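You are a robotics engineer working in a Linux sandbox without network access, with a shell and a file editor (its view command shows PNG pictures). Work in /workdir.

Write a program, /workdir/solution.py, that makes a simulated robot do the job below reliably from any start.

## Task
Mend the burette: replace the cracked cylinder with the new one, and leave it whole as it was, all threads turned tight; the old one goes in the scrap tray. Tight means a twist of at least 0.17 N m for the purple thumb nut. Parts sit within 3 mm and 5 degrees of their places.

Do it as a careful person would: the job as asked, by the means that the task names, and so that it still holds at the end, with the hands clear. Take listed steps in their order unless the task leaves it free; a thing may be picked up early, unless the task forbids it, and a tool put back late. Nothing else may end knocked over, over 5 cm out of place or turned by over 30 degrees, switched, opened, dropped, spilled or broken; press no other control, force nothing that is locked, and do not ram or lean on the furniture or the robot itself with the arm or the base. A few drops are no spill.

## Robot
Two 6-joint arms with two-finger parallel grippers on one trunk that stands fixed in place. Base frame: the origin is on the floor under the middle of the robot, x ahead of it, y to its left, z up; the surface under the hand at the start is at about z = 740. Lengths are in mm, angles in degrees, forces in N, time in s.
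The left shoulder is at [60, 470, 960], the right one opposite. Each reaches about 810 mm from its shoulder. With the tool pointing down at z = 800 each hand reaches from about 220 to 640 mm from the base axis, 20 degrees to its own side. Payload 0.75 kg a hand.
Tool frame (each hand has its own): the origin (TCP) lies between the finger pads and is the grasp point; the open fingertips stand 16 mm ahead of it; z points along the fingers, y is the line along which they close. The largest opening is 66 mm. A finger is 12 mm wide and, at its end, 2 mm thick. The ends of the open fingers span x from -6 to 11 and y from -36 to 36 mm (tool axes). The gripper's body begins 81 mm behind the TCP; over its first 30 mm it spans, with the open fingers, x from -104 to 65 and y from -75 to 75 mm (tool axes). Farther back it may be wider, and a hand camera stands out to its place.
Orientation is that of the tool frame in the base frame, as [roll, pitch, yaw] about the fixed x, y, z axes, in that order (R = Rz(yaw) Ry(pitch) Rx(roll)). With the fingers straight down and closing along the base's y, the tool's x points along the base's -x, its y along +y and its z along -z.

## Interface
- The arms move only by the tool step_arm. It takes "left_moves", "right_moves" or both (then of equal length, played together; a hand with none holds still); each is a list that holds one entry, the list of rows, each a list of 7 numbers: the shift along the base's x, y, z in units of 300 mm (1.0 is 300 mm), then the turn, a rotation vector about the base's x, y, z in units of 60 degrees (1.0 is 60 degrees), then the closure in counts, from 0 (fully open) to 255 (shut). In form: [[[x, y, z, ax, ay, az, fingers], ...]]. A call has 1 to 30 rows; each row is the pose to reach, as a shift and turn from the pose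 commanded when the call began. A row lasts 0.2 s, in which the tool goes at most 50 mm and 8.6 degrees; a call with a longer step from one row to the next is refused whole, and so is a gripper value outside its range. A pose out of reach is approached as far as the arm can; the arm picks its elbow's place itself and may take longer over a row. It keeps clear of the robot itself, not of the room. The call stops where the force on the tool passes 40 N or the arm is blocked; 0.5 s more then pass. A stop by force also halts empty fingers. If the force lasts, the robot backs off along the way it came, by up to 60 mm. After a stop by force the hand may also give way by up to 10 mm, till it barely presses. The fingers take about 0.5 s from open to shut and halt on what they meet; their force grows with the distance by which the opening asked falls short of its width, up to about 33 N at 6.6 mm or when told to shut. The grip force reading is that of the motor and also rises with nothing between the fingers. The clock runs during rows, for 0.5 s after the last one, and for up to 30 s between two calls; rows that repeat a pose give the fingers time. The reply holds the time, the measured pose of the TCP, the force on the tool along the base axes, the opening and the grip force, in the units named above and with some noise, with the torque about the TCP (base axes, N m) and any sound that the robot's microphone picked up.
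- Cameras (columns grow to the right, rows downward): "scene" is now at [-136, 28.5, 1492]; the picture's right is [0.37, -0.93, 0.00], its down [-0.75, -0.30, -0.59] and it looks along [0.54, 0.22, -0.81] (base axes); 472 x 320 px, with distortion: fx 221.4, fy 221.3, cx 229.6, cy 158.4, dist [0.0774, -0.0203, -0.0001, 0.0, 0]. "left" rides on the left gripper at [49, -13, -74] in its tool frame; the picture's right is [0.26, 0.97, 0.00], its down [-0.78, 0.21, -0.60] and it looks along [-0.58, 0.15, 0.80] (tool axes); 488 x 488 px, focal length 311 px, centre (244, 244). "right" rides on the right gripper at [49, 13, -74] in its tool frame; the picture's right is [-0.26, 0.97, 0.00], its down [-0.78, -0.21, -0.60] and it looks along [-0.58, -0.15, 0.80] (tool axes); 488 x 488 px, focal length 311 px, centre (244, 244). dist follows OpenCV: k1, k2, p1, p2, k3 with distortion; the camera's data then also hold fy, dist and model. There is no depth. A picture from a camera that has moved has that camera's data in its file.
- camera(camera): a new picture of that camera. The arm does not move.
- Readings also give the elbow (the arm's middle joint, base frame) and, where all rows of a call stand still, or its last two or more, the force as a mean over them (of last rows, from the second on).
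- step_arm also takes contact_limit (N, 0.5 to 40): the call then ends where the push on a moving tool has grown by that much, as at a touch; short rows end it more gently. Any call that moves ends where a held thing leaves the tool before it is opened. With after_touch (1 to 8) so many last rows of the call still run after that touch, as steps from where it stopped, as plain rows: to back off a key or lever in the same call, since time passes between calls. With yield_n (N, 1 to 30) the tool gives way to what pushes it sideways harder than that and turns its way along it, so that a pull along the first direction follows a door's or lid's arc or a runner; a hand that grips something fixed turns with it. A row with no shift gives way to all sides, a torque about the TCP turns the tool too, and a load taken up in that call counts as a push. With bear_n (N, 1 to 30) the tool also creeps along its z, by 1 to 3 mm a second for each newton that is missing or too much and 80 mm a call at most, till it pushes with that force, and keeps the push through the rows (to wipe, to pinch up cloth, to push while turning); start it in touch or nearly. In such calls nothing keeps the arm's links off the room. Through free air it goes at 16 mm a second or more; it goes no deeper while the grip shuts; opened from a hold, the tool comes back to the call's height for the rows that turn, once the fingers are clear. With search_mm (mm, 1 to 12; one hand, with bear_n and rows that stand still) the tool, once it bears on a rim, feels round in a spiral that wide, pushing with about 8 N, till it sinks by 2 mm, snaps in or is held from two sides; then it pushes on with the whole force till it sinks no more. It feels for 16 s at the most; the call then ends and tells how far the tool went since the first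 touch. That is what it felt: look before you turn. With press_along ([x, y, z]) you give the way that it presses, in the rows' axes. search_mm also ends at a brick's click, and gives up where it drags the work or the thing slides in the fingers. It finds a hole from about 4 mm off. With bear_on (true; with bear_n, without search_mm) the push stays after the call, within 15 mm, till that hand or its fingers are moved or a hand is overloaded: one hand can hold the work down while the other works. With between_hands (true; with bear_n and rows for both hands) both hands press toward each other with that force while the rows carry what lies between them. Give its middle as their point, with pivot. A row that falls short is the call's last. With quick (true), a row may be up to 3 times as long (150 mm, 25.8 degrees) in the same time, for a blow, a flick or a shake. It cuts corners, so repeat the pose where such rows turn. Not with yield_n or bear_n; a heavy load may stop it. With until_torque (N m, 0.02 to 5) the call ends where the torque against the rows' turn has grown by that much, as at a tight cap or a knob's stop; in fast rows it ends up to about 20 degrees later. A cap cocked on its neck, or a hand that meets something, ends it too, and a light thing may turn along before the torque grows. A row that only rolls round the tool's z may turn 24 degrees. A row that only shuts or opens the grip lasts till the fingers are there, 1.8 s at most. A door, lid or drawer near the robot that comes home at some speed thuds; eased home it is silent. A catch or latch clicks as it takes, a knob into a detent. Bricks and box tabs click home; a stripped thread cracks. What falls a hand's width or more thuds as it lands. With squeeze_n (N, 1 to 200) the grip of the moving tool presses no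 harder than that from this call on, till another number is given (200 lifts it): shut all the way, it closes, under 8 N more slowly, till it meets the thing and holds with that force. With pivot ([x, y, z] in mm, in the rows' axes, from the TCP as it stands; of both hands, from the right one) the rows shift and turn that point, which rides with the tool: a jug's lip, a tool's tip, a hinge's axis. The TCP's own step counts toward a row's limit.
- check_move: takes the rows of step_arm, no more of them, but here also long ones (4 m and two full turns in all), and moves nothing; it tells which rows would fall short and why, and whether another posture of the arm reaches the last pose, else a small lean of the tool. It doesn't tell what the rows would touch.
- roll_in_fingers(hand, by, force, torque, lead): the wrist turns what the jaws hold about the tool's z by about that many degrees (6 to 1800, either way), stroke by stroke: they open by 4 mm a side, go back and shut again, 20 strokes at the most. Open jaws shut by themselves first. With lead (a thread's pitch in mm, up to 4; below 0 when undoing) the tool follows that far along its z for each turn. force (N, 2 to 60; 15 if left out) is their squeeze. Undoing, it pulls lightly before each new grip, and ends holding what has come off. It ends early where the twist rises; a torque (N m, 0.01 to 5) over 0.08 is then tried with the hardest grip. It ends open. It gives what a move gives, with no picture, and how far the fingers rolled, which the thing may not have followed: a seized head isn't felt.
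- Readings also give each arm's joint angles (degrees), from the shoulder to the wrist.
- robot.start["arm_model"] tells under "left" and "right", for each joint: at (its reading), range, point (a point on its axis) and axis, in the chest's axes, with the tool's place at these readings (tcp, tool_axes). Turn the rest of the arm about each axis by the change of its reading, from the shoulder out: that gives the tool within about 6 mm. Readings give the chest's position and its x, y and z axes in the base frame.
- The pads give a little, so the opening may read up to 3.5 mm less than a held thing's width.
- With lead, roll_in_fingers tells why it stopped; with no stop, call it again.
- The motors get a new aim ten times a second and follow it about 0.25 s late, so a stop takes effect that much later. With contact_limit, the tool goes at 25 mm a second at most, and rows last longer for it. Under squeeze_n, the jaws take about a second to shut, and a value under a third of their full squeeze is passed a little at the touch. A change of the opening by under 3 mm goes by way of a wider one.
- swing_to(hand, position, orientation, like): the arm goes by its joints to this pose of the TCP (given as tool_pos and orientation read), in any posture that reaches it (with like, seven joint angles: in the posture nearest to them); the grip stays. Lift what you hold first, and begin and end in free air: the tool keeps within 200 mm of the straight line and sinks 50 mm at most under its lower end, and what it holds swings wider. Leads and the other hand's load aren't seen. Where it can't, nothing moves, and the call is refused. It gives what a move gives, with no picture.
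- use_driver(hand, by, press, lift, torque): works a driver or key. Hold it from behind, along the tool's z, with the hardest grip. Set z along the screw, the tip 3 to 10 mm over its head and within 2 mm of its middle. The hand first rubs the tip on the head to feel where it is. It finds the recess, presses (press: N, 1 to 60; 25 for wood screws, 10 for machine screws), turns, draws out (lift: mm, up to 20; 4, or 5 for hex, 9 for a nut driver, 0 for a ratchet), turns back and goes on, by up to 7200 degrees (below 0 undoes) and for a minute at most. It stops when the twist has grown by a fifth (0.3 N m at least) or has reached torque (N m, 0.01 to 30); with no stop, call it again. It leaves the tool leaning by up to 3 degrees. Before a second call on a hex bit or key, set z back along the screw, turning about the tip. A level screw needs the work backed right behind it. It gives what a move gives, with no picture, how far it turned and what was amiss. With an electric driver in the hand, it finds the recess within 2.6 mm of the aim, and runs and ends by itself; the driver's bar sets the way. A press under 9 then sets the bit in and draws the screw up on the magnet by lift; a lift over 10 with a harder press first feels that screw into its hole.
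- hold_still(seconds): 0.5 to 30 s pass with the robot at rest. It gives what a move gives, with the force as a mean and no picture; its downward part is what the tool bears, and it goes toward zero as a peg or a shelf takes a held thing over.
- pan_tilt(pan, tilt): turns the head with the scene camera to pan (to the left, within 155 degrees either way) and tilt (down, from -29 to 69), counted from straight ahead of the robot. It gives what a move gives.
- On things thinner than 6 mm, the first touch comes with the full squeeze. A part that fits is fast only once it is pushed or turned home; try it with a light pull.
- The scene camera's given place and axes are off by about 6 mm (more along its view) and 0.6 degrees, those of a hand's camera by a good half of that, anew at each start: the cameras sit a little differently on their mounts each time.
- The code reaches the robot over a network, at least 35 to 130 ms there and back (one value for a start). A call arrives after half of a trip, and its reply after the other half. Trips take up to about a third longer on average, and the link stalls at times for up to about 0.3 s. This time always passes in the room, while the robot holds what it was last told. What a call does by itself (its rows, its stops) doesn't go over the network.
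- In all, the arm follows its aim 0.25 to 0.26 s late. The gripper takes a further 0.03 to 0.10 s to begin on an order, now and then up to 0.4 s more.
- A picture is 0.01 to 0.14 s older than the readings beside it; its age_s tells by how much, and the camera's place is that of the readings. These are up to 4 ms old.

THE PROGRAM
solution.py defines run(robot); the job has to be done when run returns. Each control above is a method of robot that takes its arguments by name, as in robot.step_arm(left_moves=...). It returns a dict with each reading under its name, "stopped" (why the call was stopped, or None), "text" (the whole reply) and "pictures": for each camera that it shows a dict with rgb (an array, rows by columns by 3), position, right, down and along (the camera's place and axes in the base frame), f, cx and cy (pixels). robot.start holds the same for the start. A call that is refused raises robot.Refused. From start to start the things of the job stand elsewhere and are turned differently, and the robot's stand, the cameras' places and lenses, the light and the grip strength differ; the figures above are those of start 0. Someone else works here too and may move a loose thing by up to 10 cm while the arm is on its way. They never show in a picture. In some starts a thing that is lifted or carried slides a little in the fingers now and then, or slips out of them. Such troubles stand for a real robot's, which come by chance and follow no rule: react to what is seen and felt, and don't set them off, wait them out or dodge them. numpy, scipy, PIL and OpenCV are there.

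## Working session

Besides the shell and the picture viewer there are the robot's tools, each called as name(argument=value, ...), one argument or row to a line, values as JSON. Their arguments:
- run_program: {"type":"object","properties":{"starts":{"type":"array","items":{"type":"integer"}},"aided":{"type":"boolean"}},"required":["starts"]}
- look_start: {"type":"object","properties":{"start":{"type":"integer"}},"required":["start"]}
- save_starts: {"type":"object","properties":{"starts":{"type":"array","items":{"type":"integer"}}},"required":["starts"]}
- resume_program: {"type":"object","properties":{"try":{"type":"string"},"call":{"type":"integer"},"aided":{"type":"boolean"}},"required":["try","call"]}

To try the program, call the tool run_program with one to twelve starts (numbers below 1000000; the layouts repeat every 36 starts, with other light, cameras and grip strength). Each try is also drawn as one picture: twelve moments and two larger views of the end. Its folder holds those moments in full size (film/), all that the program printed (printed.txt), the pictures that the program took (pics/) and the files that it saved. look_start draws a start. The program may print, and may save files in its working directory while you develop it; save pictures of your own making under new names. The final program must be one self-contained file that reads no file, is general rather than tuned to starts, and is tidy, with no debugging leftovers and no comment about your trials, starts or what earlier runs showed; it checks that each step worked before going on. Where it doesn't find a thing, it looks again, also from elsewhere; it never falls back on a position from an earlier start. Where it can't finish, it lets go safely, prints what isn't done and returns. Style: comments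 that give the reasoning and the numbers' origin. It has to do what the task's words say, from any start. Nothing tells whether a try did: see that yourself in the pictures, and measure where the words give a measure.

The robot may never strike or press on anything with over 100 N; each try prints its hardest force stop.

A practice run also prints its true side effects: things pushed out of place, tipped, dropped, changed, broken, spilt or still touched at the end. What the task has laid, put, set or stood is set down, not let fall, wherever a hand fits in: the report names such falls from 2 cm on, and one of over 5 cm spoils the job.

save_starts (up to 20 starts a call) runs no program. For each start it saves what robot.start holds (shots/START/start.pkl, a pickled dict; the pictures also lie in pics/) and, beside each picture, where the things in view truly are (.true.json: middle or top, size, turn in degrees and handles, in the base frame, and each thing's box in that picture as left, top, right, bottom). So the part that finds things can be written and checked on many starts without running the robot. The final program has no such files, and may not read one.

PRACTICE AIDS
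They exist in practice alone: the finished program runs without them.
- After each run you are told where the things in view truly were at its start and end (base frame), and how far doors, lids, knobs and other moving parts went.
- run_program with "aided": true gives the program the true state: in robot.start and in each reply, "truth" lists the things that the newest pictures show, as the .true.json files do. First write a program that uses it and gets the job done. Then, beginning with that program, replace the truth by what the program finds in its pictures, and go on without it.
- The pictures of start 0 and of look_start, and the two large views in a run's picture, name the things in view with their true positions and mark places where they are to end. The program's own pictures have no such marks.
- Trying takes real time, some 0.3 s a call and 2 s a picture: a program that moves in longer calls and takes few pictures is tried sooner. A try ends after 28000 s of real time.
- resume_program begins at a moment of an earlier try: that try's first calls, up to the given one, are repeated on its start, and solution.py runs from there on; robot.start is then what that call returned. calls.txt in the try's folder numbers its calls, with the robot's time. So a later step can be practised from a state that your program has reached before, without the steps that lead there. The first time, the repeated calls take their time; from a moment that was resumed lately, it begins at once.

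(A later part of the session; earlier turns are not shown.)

```bash
cd /workdir/dev/src; cat 10_geom.py 20_shapes.py 30_view.py
```

```text
"""Mend the burette: swap its cracked glass cylinder for the new one.

Both thumb nuts are undone and set aside with the valve head, the cracked cylinder is stood in the
scrap tray, the new one is slid over the piston with its scale to the front, and head and nuts go
back on, the nuts turned till the wrist feels them tight.

The parts have under a millimetre of play, while the arms' readings are off by several. So all is
done by sight: models of the parts are fitted to the edges in the hand cameras' pictures, and the
burette's base, which is screwed to the table, serves as the mark by which each arm learns its
errors. Every part is looked at before it is taken, in the fingers, and after it is set down; one
that has been moved or has slipped is searched for and taken again.
"""

import contextlib
import copy
import itertools

import cv2
import numpy as np
from numpy.linalg import inv, norm
from scipy.spatial.transform import Rotation


class Trouble(Exception):
    """A step did not work; the text says what was seen or felt."""


# ---------------------------------------------------------------------------------------------
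# Poses: 4 x 4 matrices, in mm and degrees
# ---------------------------------------------------------------------------------------------

def pose(position=(0, 0, 0), rotation=np.eye(3)):
    result = np.eye(4)
    result[:3, :3], result[:3, 3] = rotation, position
    return result


def shift(x=0, y=0, z=0):
    return pose((x, y, z))


def turn(axis, degrees):
    """A turn about "x", "y" or "z"."""
    i, j = {"x": (1, 2), "y": (2, 0), "z": (0, 1)}[axis]
    result = np.eye(4)
    result[i, i] = result[j, j] = np.cos(np.radians(degrees))
    result[j, i] = np.sin(np.radians(degrees))
    result[i, j] = -result[j, i]
    return result


def from_six(six):
    """The pose of a shift and a rotation vector."""
    return pose(six[:3], Rotation.from_rotvec(six[3:], degrees=True).as_matrix())


def to_six(frame):
    return np.r_[frame[:3, 3], Rotation.from_matrix(frame[:3, :3]).as_rotvec(degrees=True)]


def apply(frame, points):
    return np.asarray(points) @ frame[:3, :3].T + frame[:3, 3]


def between(start, end, part):
    return start @ from_six(part * to_six(inv(start) @ end))


def unit(vectors):
    return vectors / (norm(vectors, axis=-1, keepdims=True) + 1e-12)


def bearing(vector):
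    return np.degrees(np.arctan2(vector[1], vector[0]))


def wrap(degrees):
    return (degrees + 180) % 360 - 180


def tilt(frame):
    """The angle of a frame's z axis from straight up."""
    return np.degrees(np.arccos(np.clip(frame[2, 2], -1, 1)))


def is_tipping(frame):
    """Whether a round part in this pose is neither on an end nor on its side."""
    return 5 < tilt(frame) % 90 < 85


def grid(*ranges):
    return np.stack(np.meshgrid(*ranges, indexing="ij"), -1).reshape(-1, len(ranges)).astype(float)


DOWN = turn("y", 180)  # fingers down, the hand camera on the robot's side of them


# ---------------------------------------------------------------------------------------------
# Shapes of the parts, measured in close pictures from several sides
# ---------------------------------------------------------------------------------------------

# Colours as View gives them (brightness, magenta, warmth; the bare table is 1, 0, 0), for a
# solid's sides and for what faces up.
BARE = (1.0, 0.03, 0.0)
SLATE = ((0.6, 0.22, -0.04), (1.1, 0.45, -0.06))
BLACK = ((0.41, 0.13, -0.02), (0.54, 0.2, 0.02))
GRAPHITE = ((0.52, 0.2, 0.0), (0.6, 0.23, 0.0))
STEEL = ((0.66, 0.27, 0.0), (1.2, 0.42, 0.1))
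WHITE = ((1.15, 0.35, 0.08), (1.5, 0.48, 0.1))
PURPLE = ((0.56, 0.7, -0.02), (1.03, 1.1, 0.0))
LEVER = ((0.7, 0.85, 0.0),) * 2
SHADE = ((0.3, 0.2, 0.0),) * 2
GLASS = ((1.22, 0.25, 0.04), (1.4, 0.35, 0.06))
BORE = (GLASS[0], GLASS[0])
CLEARNESS = 0.3  # the share of what lies behind that shows through a cylinder
ORANGE = ((0.82, 0.4, 0.75),) * 2
RED = ((0.9, 1.5, 1.1),) * 2

TABLE = 740.0         # the table top in the base frame; the heights below count from it
DECK = 28.0           # where the cylinder's foot sits on the burette
SEAT = 88.0           # the underside of the valve head
STUD_Y = 44.0         # the studs stand this far to either side of the piston
NUT_SEAT = 103.0      # the top of the valve head
THREAD = 6.0          # a nut comes free this much higher, at 1 mm a turn
STUD_TOP = 114.5
PISTON_TOP = 53.5
TRAY_FLOOR = 4.0
NUT_RADIUS, NUT_HEIGHT = 12.5, 15.0
TUBE_RADIUS, TUBE_HEIGHT = 15.0, 60.0


class Solid:
    """A convex body between two level polygons. Without colours it only hides other bodies."""

    def __init__(self, lower, upper, low, high, colours, smooth=False):
        count = len(lower)
        lower, upper = np.c_[lower, np.full(count, low, float)], np.c_[upper, np.full(count, high, float)]
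        this = np.arange(count)
        after = (this + 1) % count
        self.colours, self.corners = colours, np.vstack([lower, upper])
        self.middle = self.corners.mean(0)
        self.size = norm(self.corners - self.middle, axis=1).max()
        # Faces: the sides, then the bottom, then the top.
        normals = unit(np.vstack([np.cross(lower[after] - lower, upper - lower), (0, 0, 1), (0, 0, 1)]))
        on_face = np.vstack([lower, lower[0], upper[0]])
        self.normals = normals * np.sign(((on_face - self.middle) * normals).sum(1))[:, None]
        self.offsets = (self.normals * on_face).sum(1)
        self.edge_from = np.vstack([lower, upper, lower])
        self.edge_to = np.vstack([lower[after], upper[after], upper])
        self.edge_faces = np.c_[np.tile(this, 3), np.r_[[count] * count, [count + 1] * count, (this - 1) % count]]
        self.edge_sharp = np.r_[[True] * (2 * count), [not smooth] * count]

    def hit(self, origin, rays):
        """Which of the rays enter the body, how far along, and the normals of the faces there."""
        toward = self.middle - origin
        near = np.flatnonzero((rays @ toward) ** 2 > (toward @ toward - self.size ** 2) * (rays ** 2 @ (1, 1, 1)))
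        slope = self.normals @ rays[near].T + 1e-12
        reach = (self.offsets - self.normals @ origin)[:, None] / slope
        entries = np.where(slope < 0, reach, -np.inf)
        entry, leave = entries.max(0), np.where(slope > 0, reach, np.inf).min(0)
        meets = (0 < entry) & (entry < leave)
        return near[meets], entry[meets], self.normals[entries[:, meets].argmax(0)]

    def distance(self, points):
        """How far points lie outside the body; a little short of it beyond the corners."""
        return (points @ self.normals.T - self.offsets).max(-1)


def prism(outline, low, high, colours):
    return Solid(outline, outline, low, high, colours)


def block(half_x, half_y, low, high, colours, x=0, y=0):
    return prism(np.array([(1, 1), (-1, 1), (-1, -1), (1, -1)]) * (half_x, half_y) + (x, y), low, high, colours)


def rod(radius, low, high, colours, y=0, x=0, top_radius=None):
    angles = np.linspace(0, 2 * np.pi, 32 if radius > 8 else 16, endpoint=False)
    ring = np.c_[np.cos(angles), np.sin(angles)]
    return Solid(ring * radius + (x, y), ring * (top_radius or radius) + (x, y), low, high, colours, smooth=True)


def corners(shape):
    return np.vstack([solid.corners for solid in shape])


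def surface(solid):
    """Points on a solid's edges and underside, close enough that no stud gets between them."""
    rim = np.linspace(solid.edge_from, solid.edge_to, 8 if len(solid.corners) < 20 else 3)[:-1].reshape(-1, 3)
    return np.vstack([rim, rim[rim[:, 2] == rim[:, 2].min()] * (0.4, 0.8, 0)])


def moved(shape, y, z):
    result = copy.deepcopy(shape)
    for solid in result:
        solid.offsets = solid.offsets + solid.normals @ (0, y, z)
        for points in (solid.middle, solid.corners, solid.edge_from, solid.edge_to):
            points += (0, y, z)
    return result


def distance(points, bodies):
    """How far points lie from the nearest of some (shape, pose) pairs."""
    nearest = np.full(np.shape(points)[:-1], np.inf)
    for shape, frame in bodies:
        local = apply(inv(frame), points)
        for solid in shape:
            nearest = np.minimum(nearest, solid.distance(local))
    return nearest


# Each shape has its origin in the middle of its underside; the studs lie along y.
BASE_SHAPE = [block(55.9, 63, 20.7, 26.9, SLATE), block(54.7, 61.8, 5, 20.7, WHITE), block(11.8, 82, 0, 2.9, WHITE),
              rod(10.3, 26.9, 38, BLACK), rod(10.7, 38, 51, WHITE), rod(10.7, 51, PISTON_TOP, WHITE, top_radius=8.2)]
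for stud_y in (-STUD_Y, STUD_Y):
    BASE_SHAPE += [rod(6.4, 26.9, SEAT - 1, STEEL, stud_y), rod(3, SEAT - 1, NUT_SEAT, None, stud_y),
                   rod(3.1, NUT_SEAT, STUD_TOP, (WHITE[1],) * 2, stud_y)]
HEAD_OUTLINE = np.array([(18, 50.6), (12.6, 56), (-12.6, 56), (-18, 50.6)])
HEAD_SHAPE = [prism(np.vstack([HEAD_OUTLINE, -HEAD_OUTLINE]), 0, NUT_SEAT - SEAT, GRAPHITE),
              rod(9.1, 15, 19.4, (GRAPHITE[1], STEEL[1])), block(11.5, 3.2, 19.4, 26.2, LEVER),
              block(21, 5, 2, 13, None), *(rod(3.5, 14, 15.01, SHADE, y) for y in (-STUD_Y, STUD_Y))]
NUT_SHAPE = [rod(NUT_RADIUS, 4.1, NUT_HEIGHT, PURPLE), rod(7, 0, 4.1, PURPLE),
             rod(3.1, -0.01, NUT_HEIGHT + 0.01, SHADE)]
TUBE_SHAPE = [rod(TUBE_RADIUS, 0, TUBE_HEIGHT, GLASS), rod(11, -0.01, TUBE_HEIGHT + 0.01, BORE)]
CRACKED_SHAPE = [*TUBE_SHAPE, rod(TUBE_RADIUS + 0.1, 3, 13, ORANGE)]
# The ink on a cylinder, as from and to (degrees from its front), height and thickness: ticks, then numerals.
SCALE = [*((-20 if tick % 2 else -31, -6, 13.7 + 6.6 * tick, 1) for tick in range(7)),
         (0, 10, 26.9, 4), (0, 22, 40.1, 4), (0, 22, 53.3, 4)]
WHOLE_SHAPE = [*BASE_SHAPE, *moved(HEAD_SHAPE, 0, SEAT), *moved(NUT_SHAPE, STUD_Y, NUT_SEAT),
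               *moved(NUT_SHAPE, -STUD_Y, NUT_SEAT)]
TRAY_SHAPE = [block(52, 47, 0, TRAY_FLOOR, RED), *(block(1.5, 40, 0, 28, RED, x=x) for x in (-53.5, 53.5)),
              *(block(45, 1.5, 0, 28, RED, y=y) for y in (-48.5, 48.5)),
              *(rod(10, 0, 28, RED, y, x) for x, y in grid((-45, 45), (-40, 40)))]
# The leaflet leans back from its foot, which is its origin; the robot's own platform stands in the base frame.
LEAFLET_SHAPE = [Solid(*(np.array([(185, 215), (x, 215), (x, -215), (185, -215)]) for x in (0, 125)), 0, 265, None)]
PLATFORM = ([block(192, 600, TABLE, 832, None)], np.eye(4))

# ---------------------------------------------------------------------------------------------
# Seeing
# ---------------------------------------------------------------------------------------------

def likeness(seen, expected):
    """How alike colours are, from 0 to 1. Brightness counts little: the hands cast shadows."""
    seen, expected = (np.concatenate([np.log(colour[..., :1] + 0.01), colour[..., 1:] / (colour[..., :1] + 0.01)], -1)
                      for colour in (np.asarray(seen), np.asarray(expected)))
    return np.exp(-0.5 * (((seen - expected) / ((0.4, 0.055, 0.1) + (0, 0.2, 0.25) * abs(expected))) ** 2).sum(-1))


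class View:
    """A picture with the best guess of its camera's pose, and its colours relative to the table."""

    def __init__(self, picture, camera=None):
        if camera is None:
            axes = np.column_stack([picture["right"], picture["down"], picture["along"]])
            camera = pose(picture["position"], Rotation.from_matrix(axes).as_matrix())
        self.camera, self.focal = camera, picture["f"]
        self.centre = np.array([picture["cx"], picture["cy"]]) - 0.5
        self.bend = picture["dist"][:2] if "dist" in picture else (0, 0)
        rgb = cv2.GaussianBlur(np.asarray(picture["rgb"], np.float32), (0, 0), 0.8) + 1
        # The table is the only large green thing, so it takes out brightness and colour cast.
        green = (rgb[..., 0] * rgb[..., 2] < 0.84 * rgb[..., 1] ** 2) & (rgb[..., 1] > 60)
        rgb /= np.median(rgb[green], 0) if green.sum() > 500 else np.array([118, 140, 124])
        red, green, blue = np.moveaxis(rgb, 2, 0)
        self.colour = np.dstack([rgb.mean(2), 2.5 * ((red + blue) / 2 - green), red - blue])
        self.open = np.zeros(red.shape, np.float32)  # 1 where neither frame nor finger is in the way
        self.open[4:-4, 4:-4] = 1
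        self.rgb = picture["rgb"]  #D

    def project(self, points, camera=None):
        local = apply(inv(self.camera if camera is None else camera), points)
        flat = local[..., :2] / np.maximum(local[..., 2:], 1)
        square = np.minimum((flat ** 2).sum(-1, keepdims=True), 3)
        return flat * (1 + self.bend[0] * square + self.bend[1] * square ** 2) * self.focal + self.centre

    def rays(self, pixels):
        flat = bent = (np.asarray(pixels) - self.centre) / self.focal
        for _ in range(4):
            square = (flat ** 2).sum(-1, keepdims=True)
            flat = bent / (1 + self.bend[0] * square + self.bend[1] * square ** 2)
        return np.c_[flat, np.ones(len(flat))] @ self.camera[:3, :3].T

    @staticmethod
    def sample(image, pixels):
        """Values between the pixels, 0 outside; OpenCV wants the places as a table under 32768 long."""
        flat = np.clip(pixels, -99, 9999).reshape(-1, 2).astype(np.float32)
        table = np.pad(flat, ((0, 1024 - len(flat) % 1024), (0, 0))).reshape(-1, 1024, 2)
        values = cv2.remap(image, table, None, cv2.INTER_LINEAR)
        return values.reshape(table.size // 2, -1)[:len(flat)].reshape(pixels.shape[:-1] + image.shape[2:])

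    def sees(self, pixels):
        return self.sample(self.open, pixels) > 0.99

    def trace(self, bodies, rays):
        """What each ray meets first among (shape, pose) pairs: how far off, and its colour."""
        nearest, colour = np.full(len(rays), np.inf), np.tile(BARE, (len(rays), 1))
        for shape, frame in bodies:
            origin, local = apply(inv(frame), self.camera[:3, 3]), rays @ frame[:3, :3]
            for solid in shape:
                hits, reach, normals = solid.hit(origin, local)
                first = reach < nearest[hits]
                nearest[hits[first]] = reach[first]
                faces_up = (normals[first] @ frame[2, :3] > 0.75).astype(int)
                colour[hits[first]] = np.array(solid.colours)[faces_up] if solid.colours else np.nan
        return nearest, colour

    def expect(self, bodies):
        """Note for each pixel how near the known bodies are, their colour or the table's, and how well that agrees."""
        rows, columns = self.open.shape
        down, right = np.arange(1.5, rows, 4), np.arange(1.5, columns, 4)
        depth, colour = self.trace(bodies, self.rays(grid(down, right)[:, ::-1]))
        coarse = np.c_[np.minimum(depth, 9999), colour].reshape(len(down), -1, 4).astype(np.float32)
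        fine = cv2.resize(coarse, (columns, rows), interpolation=cv2.INTER_NEAREST)
        explained = np.nan_to_num(likeness(self.colour, fine[..., 1:]), nan=0.5)
        self.known = np.dstack([self.open, fine[..., 0], explained]).astype(np.float32)
        self.backdrop = np.nan_to_num(fine[..., 1:] - BARE).astype(np.float32)

    def tint(self, shape, pixels):
        """What the known bodies behind these pixels add to a body's colours, which were measured on the bare table."""
        return self.sample(self.backdrop, pixels) * CLEARNESS * (shape[0].colours is GLASS)

    def match(self, shape, frame, shifts=((0, 0, 0),)):
        """For each shift of a body: how much better it explains its pixels than what is known, and its share in sight.

        Its colour must also end at its outline, or any large patch of that colour would do.
        """
        pixels = self.project(apply(frame, corners(shape)))
        step = np.ptp(pixels, axis=0).max() / 14
        ranges = [np.arange(low - 2.5 * step, high + 3 * step, step) for low, high in zip(pixels.min(0), pixels.max(0))]
        rays = self.rays(grid(*ranges))
        depth, colour = self.trace([(shape, frame)], rays)
        inside = np.isfinite(depth + colour[:, 0])
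        if inside.sum() < 10:
            return np.zeros(len(shifts)), np.zeros(len(shifts))
        grown = cv2.dilate(inside.reshape(len(ranges[0]), -1).astype(np.uint8), np.ones((5, 5))).ravel() > 0
        around = grown & np.isinf(depth)
        depth[~inside], colour[~inside] = depth[inside].mean(), np.median(colour[inside], 0)
        points = (self.camera[:3, 3] + rays * depth[:, None])[inside | around] + np.array(shifts)[:, None]
        colour, inside = colour[inside | around], inside[inside | around]
        pixels = self.project(points)
        free, known_depth, explained = np.moveaxis(self.sample(self.known, pixels), 2, 0)
        seen = (free > 0.99) & (apply(inv(self.camera), points)[..., 2] < known_depth + 5)
        gain = (likeness(self.sample(self.colour, pixels), colour + self.tint(shape, pixels)) - explained) * seen
        share = seen[:, inside].mean(1)
        spill = np.maximum(gain[:, ~inside], 0).sum(1) / (seen[:, ~inside].sum(1) + 1)
        return gain[:, inside].mean(1) / np.maximum(share, 0.6) - spill, share

    def search(self, shape, rests, spots):
        """The likeliest few poses of a body in one of the rests (poses over the origin) on one of the spots."""
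        found = []
        colours = np.array([colour for solid in shape if solid.colours for colour in solid.colours])
        for rest in rests:
            pixels = self.project(spots + apply(rest, shape[0].middle))
            free, _, explained = self.sample(self.known, pixels).T
            tinted = colours + self.tint(shape, pixels)[:, None]
            alike = likeness(self.sample(self.colour, pixels)[:, None], tinted).max(1)
            likely = spots[(free > 0.99) & (alike > explained + 0.1)]
            # A body looks much the same within a fifth of the camera's height, so one drawing serves such a patch.
            patches = np.round(likely * 5 / (self.camera[2, 3] - TABLE)) @ (1, 1e3, 1e6)
            for patch in (likely[patches == number] for number in np.unique(patches)):
                scores = self.match(shape, pose(patch.mean(0)) @ rest, patch - patch.mean(0))[0]
                found.append((scores.max(), pose(patch[scores.argmax()]) @ rest))
        found.sort(key=lambda entry: -entry[0])
        note("search", getattr(self, "number", ""), [(round(float(score), 2), frame[:3, 3]) for score, frame in found[:3]])  #D
        return [frame for score, frame in found[:6] if score > 0.15]

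    def outline(self, bodies, others=(), spacing=3.0):
        """Points on the bodies' visible edges, the way across each edge, and the colour step there."""
        origin, points, tangents = self.camera[:3, 3], [], []
        for shape, frame in bodies:
            for solid in (solid for solid in shape if solid.colours):
                facing = (solid.normals @ apply(inv(frame), origin) > solid.offsets)[solid.edge_faces].sum(1)
                shown = (facing == 1) | ((facing == 2) & solid.edge_sharp)
                start, end = apply(frame, solid.edge_from[shown]), apply(frame, solid.edge_to[shown])
                length = np.minimum(norm(self.project(end) - self.project(start), axis=1), 600)
                run = np.r_[0, np.cumsum(length)]
                at = np.arange(spacing / 2, run[-1], spacing)
                edge = np.searchsorted(run, at) - 1
                points.append(start[edge] + (end - start)[edge] * ((at - run[edge]) / length[edge])[:, None])
                tangents.append(unit(end - start)[edge])
        points, tangents = np.vstack(points), np.vstack(tangents)
        pixels = self.project(points)
        across = unit(self.project(points + 0.1 * tangents) - pixels)[:, ::-1] * (-1, 1)
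        # An edge is of use where both sides roughly keep their colour for 3 px, about twice the blur.
        everything = [*bodies, *others]
        sides = [self.trace(everything, self.rays(pixels + across * k))[1] for k in (-3, -0.6, 0.6, 3)]
        step = sides[2] - sides[1]
        change = np.maximum(norm(sides[1] - sides[0], axis=1), norm(sides[3] - sides[2], axis=1))
        unhidden = self.trace(everything, points - origin)[0] > 0.997
        keep = unhidden & (norm(step, axis=1) > np.maximum(0.12, 3.5 * change))
        return points[keep], across[keep], step[keep]

    def edges(self, pixels, across, step, reach):
        """Where a colour step like the expected one lies within reach (px), and a weight for each."""
        places = np.arange(-reach - 1.5, reach + 1.51, 0.5)
        line = pixels[:, None] + across[:, None] * places[:, None]
        along = across[:, None, ::-1] * (-1, 1)
        profile = sum(self.sample(self.colour, line + along * k) for k in (-1.5, 0, 1.5)) / 3
        rise, places = ((profile[:, 4:] - profile[:, :-4]) * unit(step)[:, None]).sum(2), places[2:-2]
        before, here, after = rise[:, :-2], rise[:, 1:-1], rise[:, 2:]
        # Over 2 px a blurred edge rises by a third of its step; more than that is no better.
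        full = norm(step, axis=1) / 3
        worth = np.minimum(here, full[:, None]) * (here >= before) * (here > after) * self.sees(line[:, 3:-3])
        best = np.arange(len(pixels)), (worth * np.exp(-0.5 * (places[1:-1] / reach) ** 2)).argmax(1)
        peak = 0.25 * (before[best] - after[best]) / np.minimum(before[best] - 2 * here[best] + after[best], -1e-6)
        weight = (worth[best] > np.maximum(0.35 * full, 0.025)) * np.minimum(here[best] / 0.12, 1)
        return pixels + across * (places[1:-1][best[1]] + np.clip(peak, -0.5, 0.5))[:, None], weight

    def best_shift(self, pixels, across, step, reach):
        """The shift in the picture (px) at which the edges agree best, and how well they do."""
        stride = max(1.5, reach / 16)
        blurred = cv2.GaussianBlur(self.colour, (0, 0), 0.6 * stride)
        some = slice(None, None, len(pixels) // 150 + 1)
        shifts = grid(*[np.arange(-16, 17) * stride] * 2)
        shifts = shifts[norm(shifts, axis=1) <= reach]
        places, half = pixels[some] + shifts[:, None], across[some] * (stride + 0.5)
        rise = self.sample(blurred, places + half) - self.sample(blurred, places - half)
        agreement = 2 * (rise * step[some]).sum(2) / ((rise ** 2).sum(2) / 0.7 + 0.7 * (step[some] ** 2).sum(1))
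        seen = self.sees(places + half) & self.sees(places - half)
        score = ((np.maximum(agreement, 0) ** 2 - 0.1) * seen).mean(1) * (1 - 0.2 * (shifts ** 2).sum(1) / reach ** 2)
        return shifts[score.argmax()], score.max()

    def fit(self, bodies, anchor, spread, others=(), reach=12):
        """Move the bodies as one until their edges lie on the picture's.

        The move is a shift and turn in the anchor's frame, expected within the covariance
        `spread`. Gives that move, its covariance, and the share and number of the edge points in
        sight that were then found within a pixel or half a millimetre.
        """
        def moving(six):
            return anchor @ from_six(six) @ inv(anchor)

        def outline(six):
            points, across, step = self.outline([(shape, moving(six) @ frame) for shape, frame in bodies], others)
            return apply(inv(moving(six)), points), across, step

        def settle(six, points, across, found, weight, tolerance):
            def misses(six):
                return ((self.project(apply(moving(six), points)) - found) * across).sum(1)
            for _ in range(4):
                miss = misses(six)
                slopes = np.column_stack([misses(six + 0.01 * axis) - miss for axis in np.eye(6)]) / 0.01
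                weighted = slopes.T * weight / (1 + (miss / tolerance) ** 2)
                covariance = inv(weighted @ slopes + inv(spread))
                six = six - covariance @ (weighted @ miss + inv(spread) @ six)
            return six, covariance, misses(six)

        six = np.zeros(6)
        points, across, step = outline(six)
        if len(points) < 12:
            return six, spread, 0, 0
        pixels = self.project(points)
        found = pixels + self.best_shift(pixels, across, step, reach)[0]
        six = settle(six, points, across, found, self.sees(found), np.inf)[0]
        for reaches in ((8, 6), (5, 3), (2, 1.5))[int(reach <= 20):]:
            points, across, step = outline(six)
            if len(points) < 12:
                return six, spread, 0, 0
            for near in reaches:
                found, weight = self.edges(self.project(apply(moving(six), points)), across, step, near)
                six, covariance, miss = settle(six, points, across, found, weight, near / 3)
        points = apply(moving(six), points)
        good = (weight > 0) & (abs(miss) < np.maximum(1, 0.5 * self.focal / norm(points - self.camera[:3, 3], axis=1)))
        self.drawn = getattr(self, "drawn", []) + [(self.project(points), good)]  #D
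        return six, covariance, good.sum() / max(1, self.sees(self.project(points)).sum()), good.sum()

    def find_scale(self, foot, others):
        """The likeliest bearing of the scale on a cylinder in this pose, and how well the ink agrees (1 at best)."""
        angle, height = grid(range(360), np.arange(9, 58, 0.5)).T
        outward = np.c_[np.cos(np.radians(angle)), np.sin(np.radians(angle)), 0 * angle]
        points = apply(foot, TUBE_RADIUS * outward + height[:, None] * (0, 0, 1))
        rays, pixels = points - self.camera[:3, 3], self.project(points)
        near_side = (unit(rays[:, :2]) * (outward @ foot[:2, :3].T)).sum(1) < -0.3
        seen = near_side & self.sees(pixels) & (self.trace(others, rays)[0] > 1)
        ink = sum((first <= wrap(angle)) * (wrap(angle) <= last) * (abs(height - level) <= thick / 2) / thick ** 0.5
                  for first, last, level, thick in SCALE)

        def streaks(values):
            """The unrolled wall less its local mean up and down: what shows through the glass is mostly upright."""
            wall = cv2.GaussianBlur(values.reshape(360, -1).astype(float), (5, 1), 1)
            return wall - cv2.blur(wall, (13, 1))

        seen, ink = seen.reshape(360, -1), streaks(ink)
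        dark = np.clip(-streaks(self.sample(self.colour, pixels)[:, 0]), -0.1, 0.1) * seen
        inked = abs(ink).sum(1, keepdims=True) > 0
        scores = [(wall * ink).sum() / norm(ink) / np.hypot(norm(wall * inked), 0.5)
                  for wall in (np.roll(dark, -degrees, 0) for degrees in range(360))]
        return np.argmax(scores), max(scores)
```

```bash
cd /workdir/dev/src; cat 40_arm.py
```

```text
# ---------------------------------------------------------------------------------------------
# The arms
# ---------------------------------------------------------------------------------------------

# Upper arm, forearm and wrist-to-TCP lengths, and the upper arm's crank, from the arm model.
LINKS = np.array([305.85, 300.0, 199.7])
CRANK = 11.23
LOWEST, HIGHEST = (-173, -102, CRANK + 7, -173, -103, -173), (173, 69, 175, 173, 124, 173)
# A joint stays put till its aim is this many degrees away (half the gap between slow sweeps up
# and down): its friction over its stiffness.
SLACK = np.array([0.15, 1.1, 0.44, 0.13, 0.2, 0.25])
# How far the true arm may differ from its readings: shift and turn of the whole arm, the joints'
# zeros, the give of shoulder and elbow under gravity, and the links' lengths.
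ERROR_SPREAD = np.r_[15, 15, 6, 0.4, 0.4, 3, 2, 2, 2, 4, 4, 3, 0.6, 0.6, 2, 2, 2]
# With the elbow straighter than this, the joints' friction reads as a force near the 40 N stop.
LEAST_BEND = 26.0
OPEN = 66.0
FINGERTIP = 16.0
# A finger's outline as the hand camera sees it, in the tool frame with y counted from the pad:
# far inner edge, tip, near outer edge, then its foot. Triangulated from pictures at three openings.
FINGER = np.array([(-28.2, 7.2, -55), (-2.2, 0, 16), (7.64, 0, 16), (7.64, 2.03, 16),
                   (17.3, 23.2, -32.5), (17.3, 60, -32.5), (-28.2, 60, -55)])


def finger(gap, side):
    return (FINGER + (0, gap / 2, 0)) * (1, side, 1)


class Arm:
    """One arm, moved in true coordinates.

    The readings are off by millimetres and degrees, so a Kalman filter learns their errors from
    every look at the burette. Friction is overcome by aiming each joint past its goal by its slack.
    """

    def __init__(self, robot, readings, side):
        self.robot, self.readings, self.side = robot, readings, side
        self.mirror = -1 if side == "left" else 1
        self.shoulder = np.array([60.0, -470.0 * self.mirror, 960.0])
        self.home = shift(290, -400 * self.mirror, 1040) @ DOWN  # out of the other arm's way and the scene camera's
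        self.forget_errors()
        self.mount = inv(self.read_pose()) @ View(robot.start["pictures"][side]).camera
        self.bias, self.slack = np.zeros(6), SLACK.copy()
        self.asked_gap = OPEN
        self.forget_aim()

    # -- kinematics

    def forward(self, joints, links=LINKS):
        waist, shoulder, elbow, twist, wrist, roll = joints
        return (pose(self.shoulder) @ turn("z", self.mirror * waist) @ turn("y", shoulder + CRANK) @ shift(z=links[0])
                @ turn("y", elbow - CRANK) @ shift(z=links[1]) @ turn("z", self.mirror * twist) @ turn("y", wrist)
                @ turn("z", self.mirror * roll) @ shift(z=links[2]))

    def backward(self, tool, links=LINKS):
        """Joint angles for a pose, elbow up; the arm is left straight where it can't reach."""
        upper, fore, hand = links
        wrist = apply(tool, (0, 0, -hand)) - self.shoulder
        bend = np.arccos(np.clip((wrist @ wrist - upper ** 2 - fore ** 2) / (2 * upper * fore), -1, 1))
        slant = np.arctan2(norm(wrist[:2]), wrist[2]) - np.arctan2(fore * np.sin(bend), upper + fore * np.cos(bend))
        slant, bend = np.degrees([slant, bend])
        rest = inv(turn("z", bearing(wrist)) @ turn("y", slant + bend)) @ tool
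        return np.array([self.mirror * bearing(wrist), slant - CRANK, bend + CRANK, self.mirror * bearing(rest[:, 2]),
                         tilt(rest), self.mirror * bearing(rest[2] * (-1, 1, 0, 0))])

    @staticmethod
    def leverage(joints):
        """How level upper arm, forearm and hand lie: their weights' pull goes with it."""
        return np.sin(np.radians([joints[1] + CRANK, joints[1] + joints[2], joints[1] + joints[2] + joints[4]]))

    def sag(self, joints):
        """How far the joints hang below their aims; fitted to readings all over the workspace."""
        upper, fore, hand = self.leverage(joints)
        return self.bias + (0, 1.2 * upper + 0.25 * (fore + hand), 0.5 * fore, 0, 0.4 * hand, 0)

    def joint_errors(self, joints, errors):
        upper, fore, _ = self.leverage(joints)
        return errors[6:12] + (0, errors[12] * upper, errors[13] * fore, 0, 0, 0)

    @staticmethod
    def stand(errors):
        """The error of the whole arm's place, with its turn about the middle of the workspace."""
        middle = shift(450, 0, 800)
        return middle @ from_six(errors[:6]) @ inv(middle)

    def true_pose(self, joints, errors):
        return self.stand(errors) @ self.forward(joints + self.joint_errors(joints, errors), LINKS + errors[14:17])

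    def overreach(self, tool):
        """By how many mm the wrist would lie too far from the shoulder; below 0 where the pose is in reach."""
        upper, fore, hand = LINKS + self.errors[14:17]
        bend = LEAST_BEND + self.errors[8] + self.errors[13]
        return (norm(apply(tool, (0, 0, -hand)) - apply(self.stand(self.errors), self.shoulder))
                - (upper + fore) * np.cos(np.radians(bend / 2)))

    def within_reach(self, tool, pivot=(0, 0, 10)):
        """The pose, leant outward about a point of the tool frame as little as it takes to reach it."""
        point = apply(tool, pivot)
        for _ in range(8):
            excess = self.overreach(tool)
            if excess < 0.05:
                break
            lever = apply(tool, (0, 0, -LINKS[2])) - point
            lean = unit(np.cross(lever, self.shoulder - point)) * min(np.degrees(excess / norm(lever)), 15)
            tool = pose(point) @ from_six(np.r_[0, 0, 0, lean]) @ pose(-point) @ tool
        return tool

    def solve(self, tool):
        """The readings at which the tool truly has this pose, or the nearest one in reach."""
        tool = inv(self.stand(self.errors)) @ self.within_reach(tool)
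        true = joints = self.backward(tool, LINKS + self.errors[14:17])
        for _ in range(2):
            joints = true - self.joint_errors(joints, self.errors)
        return joints

    def facing(self, point):
        """An upright frame at the point with its x away from the shoulder: there the wrist needs no roll."""
        return pose(point) @ turn("z", bearing(point - self.shoulder))

    def surface(self, gap):
        """Points on the fingers, and on the gripper's body and the camera, both made 6 mm larger than they are."""
        along, across, outward, side = grid(np.linspace(0, 1, 13), np.linspace(0, 1, 4), (0, 0.5, 1), (-1, 1)).T
        fingers = np.c_[-4 - 34 * along + (13 + 52 * along) * across, side * (gap / 2 + (2.5 + 40 * along) * outward),
                        FINGERTIP - 97 * along]
        body = grid(np.linspace(-110, 71, 13), np.linspace(-81, 81, 12), [-75])
        camera = grid(np.linspace(-36, 36, 7), np.linspace(-29, 29, 6), (-30, -10, 10))
        return np.vstack([fingers, body, apply(self.mount, camera)])

    # -- readings

    def call(self, control, **arguments):
        try:
            reply = getattr(self.robot, control)(**arguments)
        except self.robot.Refused as refusal:
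            self.forget_aim()
            raise Trouble(f"{control} was refused: {refusal}") from refusal
        self.readings.update(reply)
        return reply

    def read_pose(self):
        rotation = Rotation.from_euler("xyz", self.readings[self.side + "_orientation"], degrees=True)
        return pose(self.readings[self.side + "_tool_pos"], rotation.as_matrix())

    @property
    def joints(self):
        """From the pose, which is read more finely than the angles, unless the elbow is too straight for that."""
        read = np.delete(self.readings[self.side + "_joint angles"], 2)
        return self.backward(self.read_pose()) if read[2] > CRANK + 6 and read[4] > 5 else read

    @property
    def tool(self):
        return self.true_pose(self.joints, self.errors)

    @property
    def gap(self):
        return self.readings[self.side + "_finger_gap"]

    # -- the hand camera

    def look(self):
        view = View(self.call("camera", camera=self.side)["pictures"][self.side], self.tool @ self.mount)
        for side in (-1, 1):
            outline = view.project(finger(self.gap, side), self.mount).astype(np.int32)
            cv2.fillPoly(view.open, [outline], 0)
            cv2.polylines(view.open, [outline], True, 0, 11)
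        keep_view(self, view)  #D
        return view

    def calibrate_camera(self):
        """Find how the camera sits on the hand from the fingers' edges at two openings."""
        shots = []
        for gap in (20, OPEN):
            self.grip(gap)
            view = View(self.call("camera", camera=self.side)["pictures"][self.side], self.mount)
            points, across = [], []
            for side, (first, count) in itertools.product((-1, 1), ((0, 50), (1, 16), (3, 40))):
                start, end = finger(self.gap, side)[first:first + 2]
                points.append(start + np.linspace(0.12, 0.88, count)[:, None] * (end - start))
                across.append(np.tile(unit(view.project(end) - view.project(start))[::-1] * (side, -side), (count, 1)))
            shots.append((view, np.vstack(points), np.vstack(across)))
        firmness = np.diag(1 / np.array([3, 3, 3, 0.35, 0.35, 0.35]) ** 2) * 0.3
        six = np.zeros(6)
        for reach in (30, 20, 12, 6, 3, 2):
            found = [view.edges(view.project(points, self.mount @ from_six(six)), across,
                                np.tile((0.65, 0, 0), (len(points), 1)), reach) for view, points, across in shots]
            weight = np.concatenate([weight for _, weight in found])

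            def misses(six):
                return np.concatenate([((view.project(points, self.mount @ from_six(six)) - pixels) * across).sum(1)
                                       for (view, points, across), (pixels, _) in zip(shots, found)])
            for _ in range(5):
                miss = misses(six)
                slopes = np.column_stack([misses(six + 0.01 * axis) - miss for axis in np.eye(6)]) / 0.01
                weighted = slopes.T * weight / (1 + (4 * miss / reach) ** 2)
                six -= inv(weighted @ slopes + firmness) @ (weighted @ miss + firmness @ six)
        share = ((abs(miss) < 0.8) & (weight > 0)).mean()
        note("mount", self.side, six, share, (self.mount @ from_six(six))[:3, 3])  #D
        if share > 0.55:
            self.mount = self.mount @ from_six(six)
        return share > 0.55

    def forget_errors(self):
        self.errors, self.doubt = np.zeros(len(ERROR_SPREAD)), np.diag(ERROR_SPREAD ** 2)

    def locate(self, view, bodies, others=()):
        """Correct the arm's errors by where the fixed bodies show in the view. Tells whether they did."""
        joints, tool = self.joints, self.tool
        slopes = np.column_stack([to_six(inv(tool) @ self.true_pose(joints, self.errors + 0.01 * axis))
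                                  for axis in np.eye(len(self.errors))]) / 0.01
        spread = slopes @ self.doubt @ slopes.T + np.diag(np.array([0.1, 0.1, 0.1, 0.05, 0.05, 0.05]) ** 2)
        reach = np.clip(22 * np.sqrt(np.trace(spread[3:, 3:])), 12, 110)
        # Points along one edge err alike, so the picture counts a fifth against what is known.
        six, covariance, share, count = view.fit(bodies, tool, spread / 5, others, reach)
        note("locate", self.side, "pic", view.number, six, "share %.2f" % share, count, "sd", np.sqrt(np.diag(covariance)))  #D
        if share < 0.6 or count < (40 if reach < 15 else 60):
            return False
        gain = self.doubt @ slopes.T @ inv(spread)
        self.doubt -= gain @ (spread - 5 * covariance) @ gain.T
        seen = tool @ inv(from_six(six))
        self.errors += gain @ to_six(inv(tool) @ seen)
        if norm(six[3:]) > 1:  # too large a step to be linear
            self.errors += gain @ to_six(inv(self.tool) @ seen)
        view.camera = seen @ self.mount
        view.located = (joints, seen, covariance)  #D
        return True

    # -- moving

    def forget_aim(self):
        """The rows count from the pose last commanded, which isn't told: guess it from the readings."""
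        self.aim = self.forward(self.joints - self.sag(self.joints))
        self.lag_doubt = np.diag(np.r_[3, 3, 6, 0.4, 0.4, 0.4, 0.1 + 0.2 * SLACK, 0.03 + 0.15 * SLACK] ** 2)

    def aim_for(self, joints, ways=0):
        """The aim that brings the joints to these angles, going these ways (+1, -1, or 0 for at rest)."""
        return joints - self.sag(joints) + self.slack * ways

    def split(self, start, end):
        """Poses from some joint angles to others, a row apart: 50 mm and 8.6 degrees at most, or 24 for a mere roll."""
        widest = 23.7 if abs(end - start)[:5].max() < 1e-5 else 8.5
        for count in itertools.count(int(abs(end - start)[5] / 23.7) + 1):
            poses = [self.forward(joints) for joints in np.linspace(start, end, count + 1)]
            steps = (to_six(inv(one) @ other) for one, other in zip(poses, poses[1:]))
            if all(norm(step[:3]) < 40 and norm(step[3:]) < widest for step in steps):
                return poses[1:]

    def row(self, end, closure):
        """A row of step_arm: shift and turn from the pose last commanded, in units of 300 mm and 60 degrees."""
        return [*((end - self.aim)[:3, 3] / 300).tolist(), *(to_six(end @ inv(self.aim))[3:] / 60).tolist(), closure]

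    def send(self, steps):
        """Command (joint aims, opening) steps, split into short enough rows. Gives why it stopped, if it did."""
        poses, closures, last = [], [], self.backward(self.aim)
        for aim, self.asked_gap in steps:
            aim = np.clip(aim, LOWEST, HIGHEST)
            rows = self.split(last, aim)
            poses += rows
            closures += [float(np.clip(255 * (1 - self.asked_gap / 65.5), 0, 255))] * len(rows)
            last = aim
        for first in range(0, len(poses), 30):
            rows = [self.row(*step) for step in zip(poses[first:first + 30], closures[first:first + 30])]
            reply = self.call("step_arm", **{self.side + "_moves": [rows]})
            self.aim = poses[first + len(rows) - 1]
            if reply["stopped"]:
                self.forget_aim()
                return reply["stopped"]
        return None

    def grip(self, gap):
        """Ask for this opening; the fingers press with 5 N for each mm that they can't close."""
        return self.send([(self.backward(self.aim), gap)] * 2)

    def follow(self, path, free=True, before=()):
        """Lead the joints along a path; free tells that nothing hinders them, so their lag can be learnt."""
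        start = self.joints
        ways = np.clip(np.diff([start, *path], axis=0) * len(path) / 0.06, -1, 1) ** 3
        # First take up the slack, and at the end let it go again: a joint left under strain creeps.
        goals = [np.r_[start[:5], path[0][5]] if before else start, *path, path[-1], path[-1]]
        ways = [ways[0], *ways, ways[-1], 0]
        stopped = self.send([*before, *((self.aim_for(goal, way), before[-1][1] if before else self.asked_gap)
                                        for goal, way in zip(goals, ways))])
        travel = abs(self.joints - start)
        # What the error model leaves out grows with the way gone: about 0.3 mm in 10 degrees.
        self.doubt[:6, :6] += np.diag(np.repeat([0.1, 0.02], 3) ** 2) * (0.5 + travel[:5].max() + travel[5] / 100)
        if free and not stopped:
            self.learn_lag(self.joints - path[-1], ways[-2], travel[:5].max())
        note("follow", self.side, self.tool[:3, 3], "err", self.tool[:3, 3] - self.true_pose(path[-1], self.errors)[:3, 3], self.joints - path[-1], "F", self.readings[self.side + "_wrist_force"], "gap", self.gap, stopped or "")  #D
        if stopped:
            raise Trouble(f"the {self.side} arm was stopped: {stopped}")

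    def learn_lag(self, miss, ways, travel):
        """A miss comes from a wrong idea of the aim, of a joint's sag or of its slack: a Kalman filter splits it."""
        def shifted(six):
            return pose(six[:3]) @ self.aim @ from_six(np.r_[0, 0, 0, six[3:]])

        aim = self.backward(self.aim)
        slopes = np.column_stack([self.backward(shifted(0.01 * axis)) - aim for axis in np.eye(6)]) / 0.01
        mix = np.c_[slopes, np.eye(6), -np.diag(ways)]
        # Each call lands about 0.35 mm and 0.13 degrees off by chance; a joint not led anywhere tells little.
        chance = slopes * np.repeat([0.35, 0.13], 3) ** 2 @ slopes.T
        chance += np.diag((0.06 + self.slack * (1 - abs(ways))) ** 2)
        self.lag_doubt += np.diag(np.r_[np.zeros(6), 0.002 * SLACK, 0.0002 * SLACK]) * (0.5 + travel)
        gain = self.lag_doubt @ mix.T @ inv(mix @ self.lag_doubt @ mix.T + chance)
        self.lag_doubt -= gain @ mix @ self.lag_doubt
        change = gain @ miss
        self.aim, self.bias = shifted(change[:6]), self.bias + change[6:12]
        self.slack = np.clip(self.slack + change[12:], 0.3 * SLACK, 1.7 * SLACK)

    def line(self, start, end, speed=25):
        """Joint angles along the straight way between two true poses, at speed mm a row (5 rows a second)."""
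        step = to_six(inv(start) @ end)
        rows = int(max(norm(step[:3]) / speed, norm(step[3:]) / 6)) + 1
        return [self.solve(between(start, end, (k + 1) / rows)) for k in range(rows)]

    def move(self, goal, speed=25, free=True):
        self.follow(self.line(self.tool, goal, speed), free)

    def settle(self, goal, within=0.7):
        """Move, and correct till the readings are that near the goal."""
        goal = self.within_reach(goal)
        for moves in range(6):
            miss = to_six(inv(self.tool) @ goal)
            if norm(miss[:3] * (1, 1, 0.6)) < within and norm(miss[3:]) < within:
                break
            if moves >= 3 and norm(miss[:3]) > 12:  # more than friction leaves even at full stretch
                raise Trouble(f"something is in the {self.side} hand's way")
            self.move(goal)

    def straining(self, lift):
        """The aim at which the tool strains upward by that many mm, or downward.

        The shoulder does it alone: the friction of a nearly straight elbow would read as a large force.
        """
        aim = self.aim_for(self.joints)
        aim[1] -= np.degrees(lift / norm((self.tool[:3, 3] - self.shoulder)[:2])) + np.sign(lift) * self.slack[1]
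        return aim

    def stroke(self, roll, gap, lift):
        """Grip, strain up or down, and roll the wrist to this angle."""
        strained = self.straining(lift)
        self.send([(self.backward(self.aim), gap), (strained, gap), (np.r_[strained[:5], roll], gap)])

    def release(self, gap):
        """Stop straining, or the hand would jump, and open to this gap."""
        rest = self.aim_for(self.joints)
        self.send([(rest, self.asked_gap), *[(rest, gap)] * 3])

    def wind_back(self, roll, gap, goal):
        """Stop straining, open, roll the wrist to this angle, and come to the goal's place and lean."""
        rest = self.aim_for(self.joints)
        self.follow([np.r_[self.solve(goal)[:5], roll]],
                    before=[(rest, self.asked_gap), (rest, gap), (np.r_[rest[:5], roll], gap)])
```

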